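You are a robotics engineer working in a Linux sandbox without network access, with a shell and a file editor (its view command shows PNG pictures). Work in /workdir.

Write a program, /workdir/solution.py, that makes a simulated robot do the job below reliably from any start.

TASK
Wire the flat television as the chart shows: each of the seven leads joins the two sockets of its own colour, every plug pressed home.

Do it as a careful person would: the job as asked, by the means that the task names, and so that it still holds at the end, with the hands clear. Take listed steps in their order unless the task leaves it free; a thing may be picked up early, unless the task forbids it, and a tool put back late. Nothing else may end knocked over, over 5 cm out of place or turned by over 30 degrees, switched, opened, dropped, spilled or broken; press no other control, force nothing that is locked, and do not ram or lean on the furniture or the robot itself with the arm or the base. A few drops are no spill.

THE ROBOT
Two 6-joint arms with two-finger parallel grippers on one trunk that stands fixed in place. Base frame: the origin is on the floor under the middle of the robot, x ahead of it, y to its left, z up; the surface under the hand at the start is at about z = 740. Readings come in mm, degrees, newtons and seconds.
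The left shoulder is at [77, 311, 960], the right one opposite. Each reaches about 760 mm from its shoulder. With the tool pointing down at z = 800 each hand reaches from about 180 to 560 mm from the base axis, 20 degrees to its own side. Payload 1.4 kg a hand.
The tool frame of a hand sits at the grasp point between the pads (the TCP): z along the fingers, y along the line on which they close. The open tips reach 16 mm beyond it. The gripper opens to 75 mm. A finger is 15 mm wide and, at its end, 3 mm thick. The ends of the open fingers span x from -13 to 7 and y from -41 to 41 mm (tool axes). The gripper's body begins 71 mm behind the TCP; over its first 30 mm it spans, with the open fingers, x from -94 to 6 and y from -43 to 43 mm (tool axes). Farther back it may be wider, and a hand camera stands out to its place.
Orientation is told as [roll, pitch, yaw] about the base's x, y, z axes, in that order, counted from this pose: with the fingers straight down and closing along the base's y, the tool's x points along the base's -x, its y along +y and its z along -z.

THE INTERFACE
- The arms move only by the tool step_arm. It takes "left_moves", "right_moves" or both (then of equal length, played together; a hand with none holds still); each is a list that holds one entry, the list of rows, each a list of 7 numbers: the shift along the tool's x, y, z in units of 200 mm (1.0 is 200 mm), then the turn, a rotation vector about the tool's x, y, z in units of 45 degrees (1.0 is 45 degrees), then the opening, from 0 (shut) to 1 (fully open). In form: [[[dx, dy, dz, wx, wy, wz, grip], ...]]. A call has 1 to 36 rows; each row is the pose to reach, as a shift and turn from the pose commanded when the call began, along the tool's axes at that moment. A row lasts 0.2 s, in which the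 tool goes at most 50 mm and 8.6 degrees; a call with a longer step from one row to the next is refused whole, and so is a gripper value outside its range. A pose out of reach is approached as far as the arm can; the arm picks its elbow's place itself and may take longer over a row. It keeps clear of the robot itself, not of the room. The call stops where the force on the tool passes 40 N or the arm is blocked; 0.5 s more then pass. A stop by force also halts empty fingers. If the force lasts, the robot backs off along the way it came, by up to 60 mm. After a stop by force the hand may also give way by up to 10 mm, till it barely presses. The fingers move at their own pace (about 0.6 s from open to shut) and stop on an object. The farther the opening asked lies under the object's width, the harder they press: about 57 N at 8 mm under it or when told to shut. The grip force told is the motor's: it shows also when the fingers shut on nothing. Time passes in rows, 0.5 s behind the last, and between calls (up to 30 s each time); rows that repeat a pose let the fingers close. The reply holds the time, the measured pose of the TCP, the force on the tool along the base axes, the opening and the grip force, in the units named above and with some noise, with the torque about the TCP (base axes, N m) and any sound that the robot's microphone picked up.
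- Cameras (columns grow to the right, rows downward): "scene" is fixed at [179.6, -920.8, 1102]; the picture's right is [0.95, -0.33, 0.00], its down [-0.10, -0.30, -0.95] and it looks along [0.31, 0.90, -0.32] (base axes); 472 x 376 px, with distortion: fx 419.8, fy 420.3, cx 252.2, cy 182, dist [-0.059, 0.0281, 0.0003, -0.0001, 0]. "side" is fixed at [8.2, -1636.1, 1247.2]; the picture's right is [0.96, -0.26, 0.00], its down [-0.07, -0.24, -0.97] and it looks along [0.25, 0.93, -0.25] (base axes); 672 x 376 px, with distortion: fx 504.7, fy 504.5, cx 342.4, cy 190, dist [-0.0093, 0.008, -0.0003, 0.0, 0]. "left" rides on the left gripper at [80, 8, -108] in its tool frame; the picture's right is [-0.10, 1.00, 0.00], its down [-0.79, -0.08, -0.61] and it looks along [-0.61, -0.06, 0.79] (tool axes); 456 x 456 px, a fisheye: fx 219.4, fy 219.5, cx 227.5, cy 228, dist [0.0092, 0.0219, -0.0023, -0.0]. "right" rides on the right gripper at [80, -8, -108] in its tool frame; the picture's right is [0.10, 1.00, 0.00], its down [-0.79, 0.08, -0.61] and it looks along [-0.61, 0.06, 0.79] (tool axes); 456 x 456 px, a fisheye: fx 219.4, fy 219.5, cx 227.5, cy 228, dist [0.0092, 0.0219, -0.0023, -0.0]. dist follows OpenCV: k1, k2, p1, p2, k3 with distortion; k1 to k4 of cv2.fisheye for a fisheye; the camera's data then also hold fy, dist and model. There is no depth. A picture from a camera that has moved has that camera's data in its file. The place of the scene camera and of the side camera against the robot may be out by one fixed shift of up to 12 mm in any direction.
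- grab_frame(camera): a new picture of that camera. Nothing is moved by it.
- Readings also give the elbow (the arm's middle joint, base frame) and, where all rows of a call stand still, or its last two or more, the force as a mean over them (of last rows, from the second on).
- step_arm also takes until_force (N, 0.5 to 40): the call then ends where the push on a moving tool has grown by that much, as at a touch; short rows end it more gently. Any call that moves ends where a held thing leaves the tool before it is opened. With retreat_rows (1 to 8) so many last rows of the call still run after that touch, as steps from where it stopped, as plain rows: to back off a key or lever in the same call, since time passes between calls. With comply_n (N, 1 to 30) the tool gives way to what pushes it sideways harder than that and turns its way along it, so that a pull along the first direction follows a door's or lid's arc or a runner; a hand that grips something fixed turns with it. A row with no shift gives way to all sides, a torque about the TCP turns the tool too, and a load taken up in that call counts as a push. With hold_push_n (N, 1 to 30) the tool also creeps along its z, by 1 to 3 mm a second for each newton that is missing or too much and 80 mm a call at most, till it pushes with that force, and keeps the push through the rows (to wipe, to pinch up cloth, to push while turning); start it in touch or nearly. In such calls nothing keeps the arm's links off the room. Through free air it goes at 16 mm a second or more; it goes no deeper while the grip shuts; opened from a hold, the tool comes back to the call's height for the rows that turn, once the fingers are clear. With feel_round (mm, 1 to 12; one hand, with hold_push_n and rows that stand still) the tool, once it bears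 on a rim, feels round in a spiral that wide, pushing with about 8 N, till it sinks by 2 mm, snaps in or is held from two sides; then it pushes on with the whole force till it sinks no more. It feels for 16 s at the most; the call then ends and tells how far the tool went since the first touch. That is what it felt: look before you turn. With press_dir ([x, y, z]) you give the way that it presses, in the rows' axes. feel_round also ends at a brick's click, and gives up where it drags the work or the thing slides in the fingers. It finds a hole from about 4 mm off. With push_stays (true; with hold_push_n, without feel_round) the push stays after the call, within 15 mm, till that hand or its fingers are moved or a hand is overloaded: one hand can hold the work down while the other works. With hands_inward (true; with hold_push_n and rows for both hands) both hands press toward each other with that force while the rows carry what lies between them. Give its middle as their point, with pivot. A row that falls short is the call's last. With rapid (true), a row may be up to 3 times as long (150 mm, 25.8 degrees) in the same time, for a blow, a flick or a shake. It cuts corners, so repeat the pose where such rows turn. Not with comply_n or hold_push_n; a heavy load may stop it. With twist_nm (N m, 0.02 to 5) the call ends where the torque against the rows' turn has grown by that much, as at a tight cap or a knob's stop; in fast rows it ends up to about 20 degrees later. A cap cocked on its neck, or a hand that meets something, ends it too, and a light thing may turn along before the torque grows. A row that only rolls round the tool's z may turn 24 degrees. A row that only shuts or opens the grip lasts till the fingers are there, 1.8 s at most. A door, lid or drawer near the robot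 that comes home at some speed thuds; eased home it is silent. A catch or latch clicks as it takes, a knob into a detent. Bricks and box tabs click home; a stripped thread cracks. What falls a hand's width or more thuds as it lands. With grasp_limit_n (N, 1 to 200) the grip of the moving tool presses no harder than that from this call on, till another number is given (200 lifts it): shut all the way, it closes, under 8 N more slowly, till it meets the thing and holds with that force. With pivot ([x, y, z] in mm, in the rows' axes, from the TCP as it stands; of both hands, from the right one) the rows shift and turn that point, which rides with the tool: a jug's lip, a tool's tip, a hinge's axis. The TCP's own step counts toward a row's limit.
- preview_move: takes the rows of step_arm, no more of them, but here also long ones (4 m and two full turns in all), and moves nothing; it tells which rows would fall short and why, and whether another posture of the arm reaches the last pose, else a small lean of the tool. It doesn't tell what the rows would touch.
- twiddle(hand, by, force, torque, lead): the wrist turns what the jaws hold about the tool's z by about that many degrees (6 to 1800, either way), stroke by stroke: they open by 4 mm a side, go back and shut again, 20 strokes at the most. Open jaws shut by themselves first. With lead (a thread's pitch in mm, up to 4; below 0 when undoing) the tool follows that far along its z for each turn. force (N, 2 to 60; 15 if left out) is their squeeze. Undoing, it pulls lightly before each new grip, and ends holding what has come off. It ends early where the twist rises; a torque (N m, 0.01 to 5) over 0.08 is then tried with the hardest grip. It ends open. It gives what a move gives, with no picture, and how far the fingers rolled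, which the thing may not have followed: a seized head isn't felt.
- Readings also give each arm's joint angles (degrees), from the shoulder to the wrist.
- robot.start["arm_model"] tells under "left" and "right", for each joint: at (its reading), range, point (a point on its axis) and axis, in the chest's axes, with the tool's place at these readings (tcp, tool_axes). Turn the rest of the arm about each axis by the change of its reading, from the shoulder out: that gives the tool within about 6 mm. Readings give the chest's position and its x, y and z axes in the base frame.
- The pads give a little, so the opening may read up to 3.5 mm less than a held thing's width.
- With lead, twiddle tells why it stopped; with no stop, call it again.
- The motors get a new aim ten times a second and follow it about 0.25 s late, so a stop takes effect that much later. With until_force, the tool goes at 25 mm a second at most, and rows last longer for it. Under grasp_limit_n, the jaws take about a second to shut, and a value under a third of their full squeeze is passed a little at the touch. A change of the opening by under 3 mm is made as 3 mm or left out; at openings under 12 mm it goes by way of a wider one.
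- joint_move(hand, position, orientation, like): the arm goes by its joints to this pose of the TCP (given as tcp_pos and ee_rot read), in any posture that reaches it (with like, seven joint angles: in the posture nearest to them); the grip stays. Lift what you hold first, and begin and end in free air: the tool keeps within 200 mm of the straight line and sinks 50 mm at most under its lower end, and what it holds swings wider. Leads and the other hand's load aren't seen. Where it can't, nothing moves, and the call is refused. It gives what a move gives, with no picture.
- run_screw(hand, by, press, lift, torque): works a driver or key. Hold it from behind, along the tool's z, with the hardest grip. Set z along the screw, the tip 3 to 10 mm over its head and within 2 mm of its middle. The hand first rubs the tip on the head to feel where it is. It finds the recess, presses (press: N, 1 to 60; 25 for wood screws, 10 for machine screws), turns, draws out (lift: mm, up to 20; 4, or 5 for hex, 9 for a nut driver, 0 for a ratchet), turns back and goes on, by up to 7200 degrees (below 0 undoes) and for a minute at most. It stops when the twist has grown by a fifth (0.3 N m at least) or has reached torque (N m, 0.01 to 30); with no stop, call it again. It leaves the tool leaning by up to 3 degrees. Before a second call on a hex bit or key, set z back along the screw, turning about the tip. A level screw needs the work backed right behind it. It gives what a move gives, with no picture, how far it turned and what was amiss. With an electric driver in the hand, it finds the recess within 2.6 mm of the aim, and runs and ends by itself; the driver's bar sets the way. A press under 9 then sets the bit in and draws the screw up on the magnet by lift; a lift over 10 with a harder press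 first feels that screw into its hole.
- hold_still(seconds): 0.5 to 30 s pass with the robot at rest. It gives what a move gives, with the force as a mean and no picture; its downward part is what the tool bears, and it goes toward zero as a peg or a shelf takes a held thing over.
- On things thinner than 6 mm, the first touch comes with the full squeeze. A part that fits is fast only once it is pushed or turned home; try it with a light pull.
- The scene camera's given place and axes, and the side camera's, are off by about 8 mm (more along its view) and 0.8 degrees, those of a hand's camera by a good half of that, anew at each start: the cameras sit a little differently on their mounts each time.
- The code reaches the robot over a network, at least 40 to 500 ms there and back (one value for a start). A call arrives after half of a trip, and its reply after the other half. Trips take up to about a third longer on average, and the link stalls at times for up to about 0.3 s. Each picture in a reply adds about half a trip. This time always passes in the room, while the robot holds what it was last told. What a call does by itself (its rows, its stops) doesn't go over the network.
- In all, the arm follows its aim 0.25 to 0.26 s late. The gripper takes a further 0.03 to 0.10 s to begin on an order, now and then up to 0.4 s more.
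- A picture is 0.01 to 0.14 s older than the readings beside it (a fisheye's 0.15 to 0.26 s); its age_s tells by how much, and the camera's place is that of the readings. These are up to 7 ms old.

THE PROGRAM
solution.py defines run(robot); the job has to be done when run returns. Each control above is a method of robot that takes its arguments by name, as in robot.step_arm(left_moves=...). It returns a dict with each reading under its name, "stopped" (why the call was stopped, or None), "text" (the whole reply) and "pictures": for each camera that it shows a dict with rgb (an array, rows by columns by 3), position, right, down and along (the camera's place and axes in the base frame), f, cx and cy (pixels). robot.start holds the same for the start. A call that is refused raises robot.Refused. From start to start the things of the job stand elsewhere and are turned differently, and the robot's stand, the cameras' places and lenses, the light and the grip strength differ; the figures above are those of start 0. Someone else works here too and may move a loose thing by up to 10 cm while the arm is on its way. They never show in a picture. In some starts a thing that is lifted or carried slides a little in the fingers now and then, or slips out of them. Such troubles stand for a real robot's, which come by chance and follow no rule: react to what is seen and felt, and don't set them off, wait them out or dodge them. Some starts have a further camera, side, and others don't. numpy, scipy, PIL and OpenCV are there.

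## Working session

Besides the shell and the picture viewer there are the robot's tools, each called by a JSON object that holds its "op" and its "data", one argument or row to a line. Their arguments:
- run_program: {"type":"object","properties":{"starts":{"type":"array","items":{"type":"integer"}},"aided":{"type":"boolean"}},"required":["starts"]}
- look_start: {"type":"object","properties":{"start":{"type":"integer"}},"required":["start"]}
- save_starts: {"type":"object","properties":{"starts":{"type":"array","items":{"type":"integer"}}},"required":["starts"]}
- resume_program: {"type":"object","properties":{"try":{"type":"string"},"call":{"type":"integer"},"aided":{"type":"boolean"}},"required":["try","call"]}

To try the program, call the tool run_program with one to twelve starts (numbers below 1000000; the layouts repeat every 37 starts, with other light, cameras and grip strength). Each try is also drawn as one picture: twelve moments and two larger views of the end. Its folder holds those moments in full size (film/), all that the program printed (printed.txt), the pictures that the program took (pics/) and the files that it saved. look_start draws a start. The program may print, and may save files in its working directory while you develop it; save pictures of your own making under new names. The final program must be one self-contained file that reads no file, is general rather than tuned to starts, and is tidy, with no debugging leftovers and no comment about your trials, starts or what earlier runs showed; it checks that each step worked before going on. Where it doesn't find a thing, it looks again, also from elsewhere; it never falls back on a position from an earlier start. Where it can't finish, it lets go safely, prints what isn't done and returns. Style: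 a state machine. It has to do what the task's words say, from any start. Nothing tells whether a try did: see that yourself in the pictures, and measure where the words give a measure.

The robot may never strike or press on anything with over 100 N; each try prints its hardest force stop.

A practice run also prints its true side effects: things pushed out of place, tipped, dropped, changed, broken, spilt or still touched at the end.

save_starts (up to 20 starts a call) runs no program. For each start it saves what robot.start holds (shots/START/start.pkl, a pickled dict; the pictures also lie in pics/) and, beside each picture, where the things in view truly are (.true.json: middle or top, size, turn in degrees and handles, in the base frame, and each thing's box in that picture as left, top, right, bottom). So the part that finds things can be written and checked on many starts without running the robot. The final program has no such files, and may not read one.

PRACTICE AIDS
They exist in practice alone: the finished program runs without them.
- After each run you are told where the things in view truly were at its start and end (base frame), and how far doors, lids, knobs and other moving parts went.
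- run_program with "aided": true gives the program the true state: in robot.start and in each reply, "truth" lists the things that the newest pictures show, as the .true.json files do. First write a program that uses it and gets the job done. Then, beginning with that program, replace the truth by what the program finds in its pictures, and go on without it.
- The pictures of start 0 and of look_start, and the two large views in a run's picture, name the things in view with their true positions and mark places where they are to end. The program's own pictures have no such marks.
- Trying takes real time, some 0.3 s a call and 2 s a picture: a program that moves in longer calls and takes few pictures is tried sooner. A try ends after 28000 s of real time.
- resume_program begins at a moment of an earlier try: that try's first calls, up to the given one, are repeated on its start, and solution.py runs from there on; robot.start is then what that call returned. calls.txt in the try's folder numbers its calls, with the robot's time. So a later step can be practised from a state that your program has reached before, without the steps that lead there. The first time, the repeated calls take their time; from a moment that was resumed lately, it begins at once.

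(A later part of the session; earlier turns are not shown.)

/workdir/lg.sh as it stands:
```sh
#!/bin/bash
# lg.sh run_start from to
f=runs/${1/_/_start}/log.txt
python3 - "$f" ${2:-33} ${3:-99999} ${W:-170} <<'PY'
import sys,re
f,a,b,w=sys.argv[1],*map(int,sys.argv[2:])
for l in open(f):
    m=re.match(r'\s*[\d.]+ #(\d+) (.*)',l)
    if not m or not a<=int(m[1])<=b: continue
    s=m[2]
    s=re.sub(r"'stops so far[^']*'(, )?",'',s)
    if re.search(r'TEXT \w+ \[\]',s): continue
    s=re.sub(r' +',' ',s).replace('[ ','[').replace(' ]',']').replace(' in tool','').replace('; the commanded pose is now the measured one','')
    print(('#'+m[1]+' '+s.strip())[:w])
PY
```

```bash
cd /workdir && cat dev/lv.py | head -30; R=130 S=330 RAW=1 N=4 python dev/lv.py 028_2:118,122 028_1:193,201,207 028_12:169,189; grep -h "other arm" runs/028_start*/log.txt | cut -c1-330
```

```text
from u import *
def looks(run):
    d=glob.glob(f'/workdir/runs/{run}')[0]; L=pickle.load(open(d+'/L.pkl','rb'))
    fs=sorted((f for f in glob.glob(d+'/pics/*.png') if '/000_' not in f),key=lambda f:int(os.path.basename(f).split('_')[0]))
    for r,f in zip(L,fs): r['file']=f
    return L
def mkview(r):
    p=dict(r['pic']); p['rgb']=cv2.imdecode(p['rgb'],1) if p['rgb'] is not None else cv2.imread(r['file'])[:,:,::-1]; return View(p,r['tool'],r['mount'],r['gap'],r['bal'])
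def show(r,rad=45,sc=4,gain=150,draw=True):
    v=mkview(r); pts=[]; c=None; t=f"#{r['n']} {r['h'][0]} {r['state']}"
    for f in r['fits']:
        if f[0]=='plug':
            _,col,prior,spread,pose,fo=f; P=PLUGS[col].outline(v,pose)[0]; pts.append((v.project(put(pose,P)),(0,0,255) if not pts else (255,0,255))); c=v.project(put(pose,[(0,0,3)]))[0]; t+=f' {fo:.2f}'
        if f[0]=='tv':
            P=TV_SHARP.outline(v,f[1])[0]; pts.append((v.project(put(f[1],P)),(255,255,0)))
        if f[0]=='lead' and f[2] is not None and f[3]>.4: pts.append((v.project(f[2]),(0,0,255)))
    if c is None or rad>200: c=(228,228); sc=rad*sc/228; rad=228
    return label(crop(v,c,rad,sc,pts if draw else [],gain),t)
if __name__=='__main__':
    ims=[]; rad=float(os.environ.get('R',45)); sc=float(os.environ.get('S',340))/2/rad
    for a in sys.argv[1:]:
        run,ns=a.split(':'); L=looks(run.replace('_','_start'))
        for n in ns.split(','):
            lo,hi=(n.split('-')*2)[:2]
            ims+=[show(r,rad,sc,draw=not os.environ.get('RAW')) for r in L if int(lo)<=r['n']<=int(hi)]
    sheet(ims,int(os.environ.get('N',4)))
 450.2 #194    TEXT step_arm ['left hand out of reach, approached as far as the arm can: row 5 (row 5: the arm would meet the other arm; short by 5.0 mm and 0.0 degrees)']
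 219.9 #105    TEXT step_arm ['left hand out of reach, approached as far as the arm can: row 10 (row 10: the arm would meet the other arm; short by 14.0 mm and 3.0 degrees)', 'right hand out of reach, approached as far as the arm can: row 10 (row 10: the arm would meet the other arm; short by 6.0 mm and 2.0 degrees)']
```

View /workdir/v/a.png

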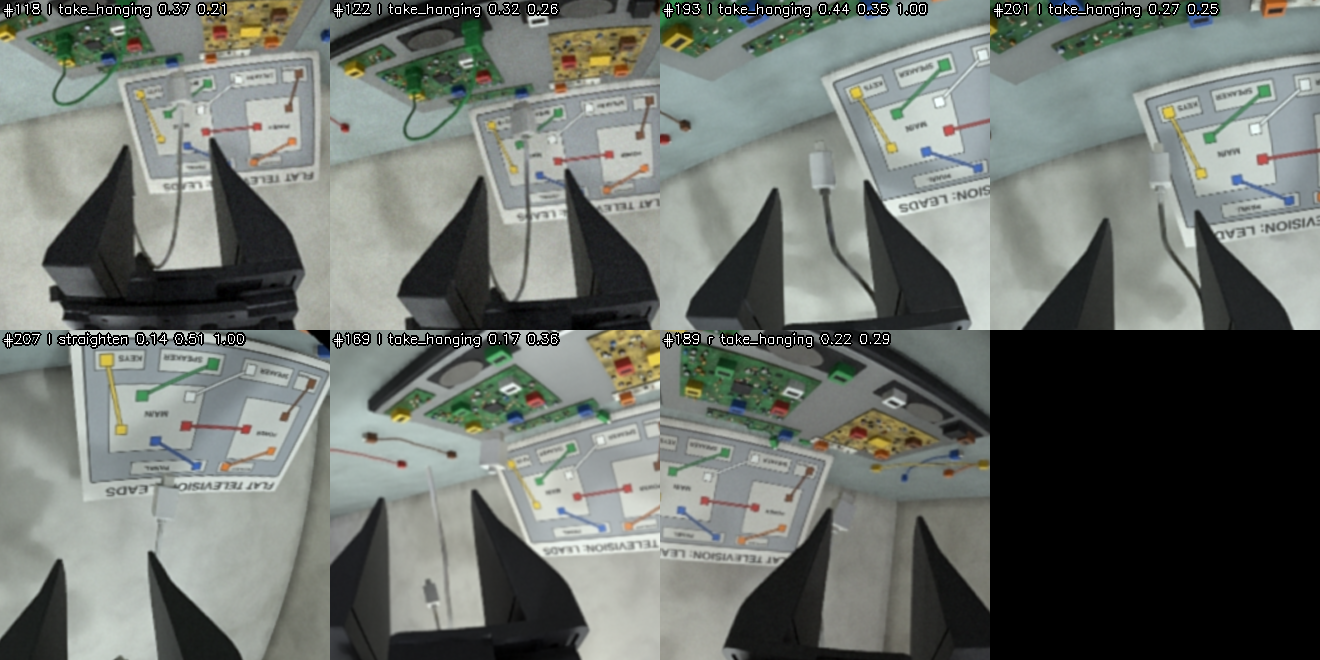

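```bash
cd /workdir && for x in "028_3 160 191" "028_14 171 196"; do W=140 ./lg.sh $x | grep -v "opt \|fused\|gripcost\|plug [lr]\|push" | head -24; echo; done; grep -h "rise lag" runs/028_start*/log.txt | awk '{print $5,$6,$7}' | tr -d '[]' | awk '{printf "%d/%d ", $1,$2}'; echo; W=150 ./lg.sh 028_6 105 150 | grep "tip\|ENTER\|DIAG\|push" | head -60
```

```text
#161 tip [1.2 -5. 52.7] h 53.2 rot [-12.2 13.5 -0.4]
#163 tip [-0.3 -5.5 16.2] h 16.0 rot [-14.3 13.3 1.8]
#165 tip [-4.6 -2.3 9.4] h 7.2 rot [-11.1 13.8 1.]
#168 tip [0.8 -1. -1.] h -0.8 rot [-3.7 0.5 2.7]
#168 ENTER [-5. -2.6 0.5] (14.0, 12.0) True
#169 TEXT step_arm ['heard: snap']
#170 PRESS True
#170 RELEASE white right ('right', ('white', 1), 90, False) {'left': (0, 52), 'right': (0, 52)}
#171 grip right 26 gap 26.2 z [346. 50.8 799.7]
#173 TEXT step_arm ['heard: pop']
#175 rise lag [10.7 10.6]
#175 SEAT white left ('left', ('white', 0), -90, False) {'left': (0, 52)}
#178 tip [-8.7 17.7 46.5] h 42.5 rot [-14.9 12.8 8.7]
#180 tip [-4. -0.8 9.2] h 7.2 rot [-7.9 14.1 -1.1]
#183 tip [0.6 0.1 -2.] h -1.9 rot [-1.1 -0.4 0.4]
#183 ENTER [-5. -2.6 0.5] (14.0, 12.0) True
#184 TEXT step_arm ['heard: snap']
#185 PRESS True
#185 RELEASE white left ('left', ('white', 0), -90, False) {'left': (0, 52)}
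#186 grip left 26 gap 25.8 z [285.1 156.1 798.6]
#188 rise lag [6.7 6.9]
#188 INSPECT None left ('left', ('white', 0), -90, False) {}
#191 FETCH yellow None ('left', ('yellow', 1), -90, False) {}

#171 SEAT white right ('right', ('white', 1), 90, False) {'left': (0, 52), 'right': (0, 52)}
#174 tip [-5.5 -3.8 45.2] h 42.5 rot [-9.4 13.9 0.7]
#176 tip [-3.1 -2.6 10.7] h 9.1 rot [-15. 14.5 3.2]
#179 SETBACK the plug has shifted in the fingers
#179 RECOVER white right {'left': (0, 52), 'right': (0, 52)}
#180 rise lag [16.5 14.3]
#180 SEAT white right ('right', ('white', 1), 90, False) {'left': (0, 52), 'right': (0, 52)}
#183 tip [-6.6 -0.5 43.8] h 40.6 rot [-7.7 13.6 -1.1]
#185 tip [-3.7 -3.4 8.1] h 6.2 rot [-15.2 13.7 1.8]
#188 tip [-2.6 -0.4 -0.8] h -1.5 rot [-1.3 1.2 1.8]
#188 ENTER [-5. -2.6 0.5] (14.0, 12.0) True
#189 TEXT step_arm ['heard: snap']
#190 PRESS True
#190 RELEASE white right ('right', ('white', 1), 90, False) {'left': (0, 52), 'right': (0, 52)}
#191 grip right 26 gap 26.1 z [354.7 33.6 798.9]
#194 TEXT step_arm ['heard: pop']
#195 rise lag [11.7 11.4]
#195 SEAT white left ('left', ('white', 0), -90, False) {'left': (0, 52)}

25/19 6/6 5/5 16/14 15/14 17/14 19/16 15/14 16/14 12/11 13/11 19/18 15/15 16/14 9/9 5/5 16/14 11/11 5/5 14/13 9/9 13/11 14/13 14/14 15/16 11/10 7/7 6/6 11/10 16/12 10/9 5/6 10/10 6/6 12/11 7/7 15/13 14/11 55/44 10/10 5/6 4/4 16/14 22/21 20/16 
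#108 tip [-4.9 3.6 44.4] h 42.2 rot [-10.8 13.5 5.6]
#110 tip [-5.3 -6.7 9.9] h 7.6 rot [-11.9 13.9 0.9]
#112 tip [-6.3 -2.8 7.5] h 4.7 rot [-12.1 14.5 0.8]
#114 push [1.8 -5.2 -13.] F [5.2 -4.2 1.9]
#115 tip [2.7 12.2 -6.9] h -6.4 rot [1.3 -0.1 1.5]
#115 ENTER [-5. -2.6 0.5] (14.0, 12.0) False
#118 tip [-6.6 -3.4 8.6] h 5.2 rot [-10.8 17.5 2.3]
#120 push [1.8 -5.2 -13.] F [5.4 -3.7 -1.]
#121 tip [-1.6 15.9 -10.5] h -10.8 rot [1.6 1.4 1.8]
#121 ENTER [-7. -2.2 0.5] (17.0, 12.0) False
#124 tip [-2.7 -0.5 7.2] h 5.7 rot [12.2 17.2 -0.4]
#126 tip [-3.5 2.4 6.] h 4.1 rot [11.6 17.3 -2.1]
#127 DIAG
#128 push [-0.8 -1.1 -6.] F [-0.1 -0.2 3.4]
#129 tip [-4.1 0.7 -1.7] h -4.0 rot [11.8 17. -0.9]
#130 push [-6.5 -4. -8.] F [5.7 3.5 4.3]
#131 tip [-3.9 -0.9 -1.5] h -3.6 rot [11.1 16.8 -2.]
#132 push [-0.7 -9.1 -10.1] F [-2.1 3.1 2.2]
#133 tip [11.6 -25. -1.9] h 3.8 rot [10.1 13.6 -4.4]
#134 push [-0.1 -5.4 -13.] F [-1.1 -2.4 4.9]
#135 tip [-7.6 -22.7 -14.6] h -16.4 rot [-3.9 3.1 -6.8]
#135 ENTER [-3. 2.6 0.5] (17.0, -12.0) False
#138 tip [-6.8 -1.2 8.6] h 4.8 rot [-10.6 19.2 4.6]
#140 tip [-9.4 -1.3 9.1] h 3.9 rot [-12. 18.9 0.2]
#141 DIAG
#142 push [1.1 -0.8 -6.] F [-2.4 1. 4.4]
#143 tip [-8.9 -2.9 -0.1] h -5.0 rot [-11.9 19.1 3.9]
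#144 push [7.4 -1.7 -8.] F [-3.7 2.6 1.6]
#145 tip [-5.4 43.9 0.3] h -2.7 rot [-2.7 18.1 2.7]
#146 push [3.5 -8.6 -10.] F [-3.1 2.9 0.6]
#147 tip [25.7 26.9 6.9] h 17.9 rot [-6.5 12.8 4.]
#148 push [1.9 -5.2 -13.] F [4.3 -4.1 0.]
#149 tip [1.4 16.2 -10.] h -9.7 rot [4. 1. 1.1]
#149 ENTER [-9. -2.6 0.5] (19.0, 12.0) False
```

```bash
cd /workdir && R=228 S=440 RAW=1 N=3 python dev/lv.py 028_3:161,178,190 028_14:183,198,214; sed -n '/^17[1-6]/p' runs/028_start3/calls.txt | cut -c1-200; grep -n "lag \[55" runs/028_start*/log.txt
```

```text
171 375.2 s step_arm
172 377.0 s step_arm
173 378.7 s step_arm
174 380.5 s step_arm
175 382.4 s step_arm
176 387.4 s step_arm
runs/028_start4/log.txt:101: 252.4 #121   rise lag [55.6 44.5]
```

View /workdir/v/a.png

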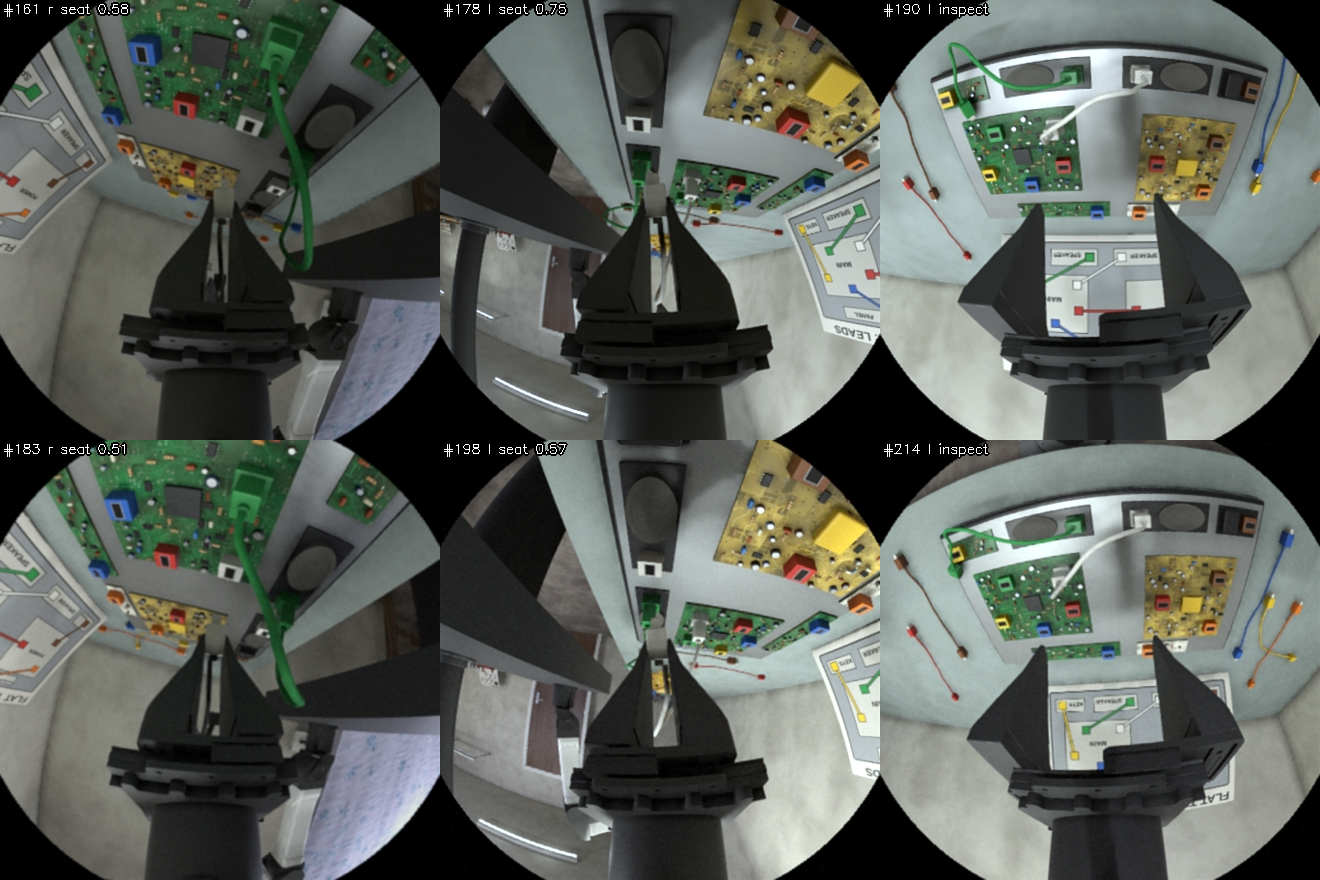

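```bash
cd /workdir && W=170 ./lg.sh 028_12 93 123 | grep -v "opt \|fused\|gripcost" | head -32; echo; W=120 ./lg.sh 028_11 198 221 | grep -v "opt \|fused\|gripcost" | head -20;  R=228 S=330 RAW=1 N=4 python dev/lv.py 028_11:212,220 028_17:307 028_3:319,328 028_12:286 028_2:224,228
```

```text
#93 grip left 0 gap 12.3 z [309.4 -6.4 905.9]
#94 plug l 0.77 [2. -0.1 13.] 53 89 d [-0.1 0.1 -1.7 0.9 -0.8 -0.7] err
#94 SEAT green right ('right', ('green', 1), 90, False) {'right': (0, 52), 'left': (0, 53)}
#97 plug r 0.81 [3.7 0.2 14.1] 52 89 d [0.2 0. -0.1 -0. -0.2 -1.3] err
#97 tip [49.8 -31.9 110.8] h 123.6 rot [-24. 2.4 5.3]
#98 TEXT step_arm ['stopped in row 11 (right hand): the arm was blocked']
#99 SETBACK a move was stopped (stopped in row 11 (right hand): the arm was blocked)
#99 RECOVER green right {'right': (0, 52), 'left': (0, 53)}
#99 SEAT green right ('right', ('green', 0), 90, False) {'right': (0, 52), 'left': (0, 53)}
#102 plug r 0.86 [3.8 0.1 14.1] 52 89 d [0.1 0. 0.1 0. 1.1 -0.7] err
#102 tip [50.6 -28.8 108.5] h 121.2 rot [-21.3 2. 3.8]
#103 TEXT step_arm ['stopped in row 11 (right hand): the arm was blocked']
#104 SETBACK a move was stopped (stopped in row 11 (right hand): the arm was blocked)
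#104 RECOVER green right {'right': (0, 52), 'left': (0, 53)}
#104 TAKE_HANGING green right ('right', ('green', 1), 90, False) {'right': (0, 52), 'left': (0, 53)}
#104 offer 0.40 [327. 84. 1090.] [-41. 28. 70.]
#104 stretch right [344. 73. 917.] [89. 54. -8.] [6. 2. -62.]
#105 TEXT step_arm ['left hand out of reach, approached as far as the arm can: row 10 (row 10: the arm would meet the other arm; short by 14.0 mm and 3.0 degrees)', 'righ
#105 ARMS dist [36. 46. 40. 36. 36. 36. 33. 33. 33. 38. 33. 33.]
#105 SETBACK a move was stopped (out of reach)
#105 RECOVER green right {'right': (0, 52), 'left': (0, 53)}
#105 TAKE_HANGING green right ('right', ('green', 0), 90, False) {'right': (0, 52), 'left': (0, 53)}
#105 offer 0.37 [341. 93. 1080.] [-50. 27. 64.]
#105 stretch right [334. 83. 905.] [94. 55. 1.] [-2. 2. -61.]
#107 grip right 44.0 gap 44.0 z [322.9 79.7 877.1]
#111 plug r -0.03 [-17.2 28.5 51.9] 41 -74 d [-18.4 38.3 -7.2 6.8 8. -12.] err
#111 plug r -0.06 [29.2 -28.6 67.2] 66 -29 d [43.3 31.6 35.1 -23.6 7.2 34.5] err
#111 SETBACK the plug is not where it should be
#111 RECOVER green right {'left': (0, 53)}
#112 LAY_DOWN green right ('right', ('green', 0), 90, False) {'left': (0, 53)}
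#115 grip left 26 gap 22.0 z [492.4 262.7 779.2]
#116 FETCH green None ('right', ('green', 1), 0, False) {}

#198 plug r 0.79 [54.1 -0.5 11.1] 89 -24 d [0.2 -0.4 -1.9 1.6 3.5 65.7] err [-3.7 13.5 4.]
#198 TAKE_HANGING orange left ('left', ('orange', 1), 0, False) {'left': (50, 90), 'right': (55, 90)}
#198 offer 0.18 [315. -17. 1053.] [98. 39. -23.]
#198 stretch left [285. 29. 954.] [-78. 70. -12.] [-12. 12. -41.]
#200 grip left 44.0 gap 44.2 z [293.6 27.5 958.]
#204 plug l 0.81 [-24.7 -16.1 87.1] 54 -17 d [20.4 -24.8 -24.8 11.4 18.1 72.3] err [-2.8 -1.2 2.7]
#206 plug l 0.86 [-2.5 -37.8 72.4] 51 -61 d [3.2 0.5 1.3 -0.2 -0.2 -2.5] err [-5.9 0.1 0.7]
#208 plug l 0.79 [-5.2 -1.4 54.2] 50 -11 d [-2.1 3.1 -2.8 -0.4 -0.5 1.7] err [-2.5 3.1 2.1]
#210 plug l 0.82 [-3.9 -2.3 36.1] 50 -10 d [0.4 2.7 -1.3 0.3 -1. -0.2] err [-1.8 6. 1.6]
#212 plug l 0.90 [-8.9 -12.4 42.1] 57 6 d [-16.2 -14.2 2.4 -1.5 5.4 15.6] err [-2.3 7.4 1.6]
#214 plug l 0.94 [-11.9 -14.7 34.2] 56 8 d [-6.4 -1.5 -2.6 -0. 0.9 2.3] err [-2. 6.2 2.3]
#216 plug l 0.86 [-2.2 -6.8 21.5] 59 1 d [17.3 4.9 1.4 1. 0.3 -6.7] err [-4.5 6.8 3.]
#218 plug l 0.88 [-3.8 -3.4 23.] 62 -1 d [-0.9 1.1 -0.6 -0.3 2.1 -2.1] err [-2.1 6.5 2.2]
#220 plug l 0.86 [-2.5 -3.8 22.2] 64 -2 d [-0. 0. -0.8 -0.1 -0.1 -0.7] err [-1.8 6.6 2.9]
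#220 SETBACK the plug gives way to the fingers
#220 RECOVER orange left {'right': (55, 90)}
#221 TAKE_HANGING orange left ('left', ('orange', 1), 0, False) {'right': (55, 90)}
#221 offer 0.19 [357. -8. 1042.] [98. 42. -23.]
```

View /workdir/v/a.png

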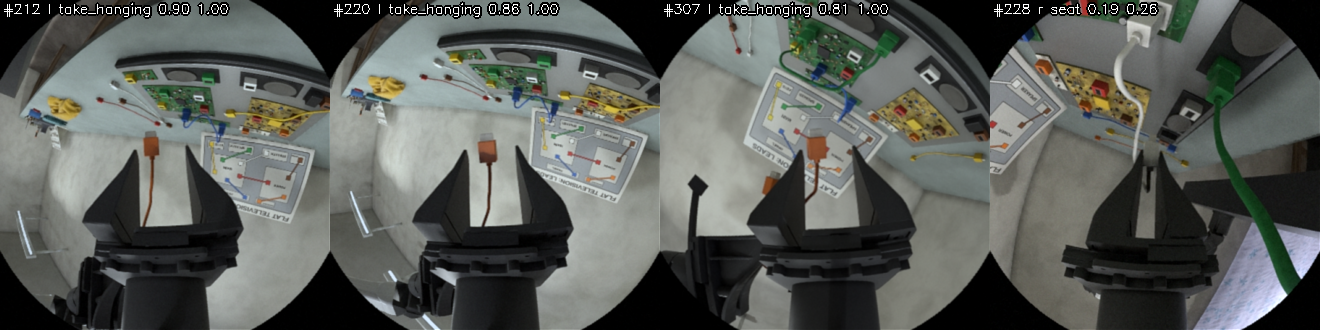

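```bash
cd /workdir && ls && wc -l src/*.py && cat src/a_base.py
```

```text
__pycache__
build.sh
dev
lg.sh
pics
runs
shots
sm.py
solution.py
src
start0
up.py
v
   143 src/a_base.py
   606 src/b_see.py
   326 src/c_plan.py
   154 src/d_move.py
   206 src/e_cell.py
   593 src/f_job.py
     4 src/z_run.py
  2032 total
"""Wire the flat television: seven leads, each between the two sockets of its colour.

One hand (the helper) lifts a lead by its cable.  The other (the inserter) takes the
hanging plug and seats it, then takes the second plug from the helper and seats that.
Lengths are in mm, angles in degrees, forces in N; poses are 4x4 matrices.
"""
from collections import Counter
from contextlib import suppress
from functools import cached_property
from itertools import product

import cv2
import numpy as np
from scipy import ndimage
from scipy.optimize import least_squares
from scipy.spatial.transform import Rotation

HANDS = ("left", "right")
OTHER = {"left": "right", "right": "left"}
SIDE = {"left": 1, "right": -1}
X, Y, Z = np.eye(3)
TABLE_Z = 740.0


# ---------------------------------------------------------------- geometry

def norm(v):
    return np.linalg.norm(v, axis=-1)


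def unit(v):
    return v / np.maximum(norm(v), 1e-9)[..., None]


def frame(rot=np.eye(3), at=(0, 0, 0)):
    rot, at = np.asarray(rot, float), np.asarray(at, float)
    pose = np.zeros(np.broadcast_shapes(rot.shape[:-2], at.shape[:-1]) + (4, 4))
    pose[..., :3, :3], pose[..., :3, 3], pose[..., 3, 3] = rot, at, 1
    return pose


def shift(*by):
    return frame(at=by[0] if len(by) == 1 else np.stack(np.broadcast_arrays(*by), -1))


def turn(axis, angle=1.0):
    """A turn about the axis by angle times the axis's length."""
    vec = np.asarray(axis, float) * np.asarray(angle, float)[..., None]
    rot = Rotation.from_rotvec(vec.reshape(-1, 3), degrees=True).as_matrix()
    return frame(rot.reshape(vec.shape[:-1] + (3, 3)))


def inv(pose):
    rot = np.swapaxes(pose[..., :3, :3], -1, -2)
    return frame(rot, -(rot @ pose[..., :3, 3:])[..., 0])


def place(pose):
    return pose[..., :3, 3]


def put(pose, points):
    """Points (n, 3) carried by one pose or by a stack of poses."""
    return np.asarray(points, float) @ np.swapaxes(pose[..., :3, :3], -1, -2) + pose[..., None, :3, 3]


def twist(x):
    """The pose of a six-vector: a shift, then a rotation vector."""
    x = np.asarray(x, float)
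    return shift(x[..., :3]) @ turn(x[..., 3:])


def untwist(pose):
    return np.r_[place(pose), Rotation.from_matrix(pose[:3, :3]).as_rotvec(degrees=True)]


def heading(vector):
    return np.degrees(np.arctan2(vector[..., 1], vector[..., 0]))


DOWN = turn(Y, 180)


def attitude(yaw, pitch, roll=0.0):
    """The tool turned from fingers-down; a positive pitch lowers its camera."""
    return turn(Z, yaw) @ turn(Y, -np.asarray(pitch)) @ DOWN @ turn(Z, roll)


def attitude_angles(tool):
    yaw, tilt, roll = Rotation.from_matrix(tool[:3, :3]).as_euler("ZYZ", degrees=True)
    return yaw, 180 - tilt, roll


# ---------------------------------------------------------------- the arms

JOINT_LOW = np.array([-148.0, -88, 16, -88, 2, -118])
JOINT_HIGH = np.array([173.0, 118, 175, 88, 178, 118])
UPPER_ARM, FOREARM, ELBOW_OFFSET = 264.0, 252.24, 13.76


def joint_frames(hand, q):
    """Each joint's frame and axis, and the tool's pose, at these joint angles."""
    s = -SIDE[hand]
    q = np.asarray(q, float) - [0, 0, 90, 0, 90, 0]
    links = (((60, -300 * s, 960), s * Z), ((20, 0, 0), Y), ((0, 0, 264), Y),
             ((245, 0, 60), Y), ((74, 0, 0), -s * Z), ((0, 0, 0), s * X))
    pose, joints = np.eye(4), []
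    for i, (offset, axis) in enumerate(links):
        pose = pose @ shift(offset) @ turn(axis, q[..., i])
        joints.append((place(pose), pose[..., :3, :3] @ axis))
    return joints, pose @ shift(166.3, 0, -44) @ turn(Y, 90)


def forward(hand, q):
    return joint_frames(hand, q)[1]


def inverse(hand, pose):
    """Joint angles for tool poses, and their margin to the nearest limit (below 0: out of reach)."""
    s = -SIDE[hand]
    wrist = put(pose, [[-44, 0, -166.3]])[..., 0, :] - [60, -300 * s, 960]
    azimuth = heading(wrist)
    local = turn(Z, -azimuth) @ pose
    swing = np.degrees(np.arcsin(np.clip(local[..., 1, 2], -1, 1)))
    dip = np.arctan2(-local[..., 2, 2], local[..., 0, 2])
    out = norm(wrist[..., :2]) - 20 - 74 * np.cos(dip)
    up = wrist[..., 2] + 74 * np.sin(dip)
    k = (out ** 2 + up ** 2 - UPPER_ARM ** 2 - FOREARM ** 2) / (2 * UPPER_ARM * FOREARM)
    bend = np.arccos(np.clip(k, -1, 1))
    shoulder = np.degrees(np.arctan2(out, up) - np.arctan2(FOREARM * np.sin(bend), UPPER_ARM + FOREARM * np.cos(bend)))
    elbow = np.degrees(bend) + ELBOW_OFFSET
    rest = turn(Z, -swing) @ turn(Y, -np.degrees(dip)) @ local
    roll = np.degrees(np.arctan2(rest[..., 2, 1], rest[..., 1, 1]))
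    q = np.stack([s * azimuth, shoulder, elbow, np.degrees(dip) - shoulder - elbow + 90, 90 - s * swing, s * roll], -1)
    margin = np.minimum(q - JOINT_LOW, JOINT_HIGH - q).min(-1)
    return q, margin - 100 * np.maximum(np.abs(k) - 1, 0)


def jacobian(hand, q, point):
    """Speed of a point on the tool (m) and the tool's turn, for each radian of each joint."""
    return np.array([np.r_[np.cross(axis, point - at) / 1000, axis] for at, axis in joint_frames(hand, q)[0]]).T
```

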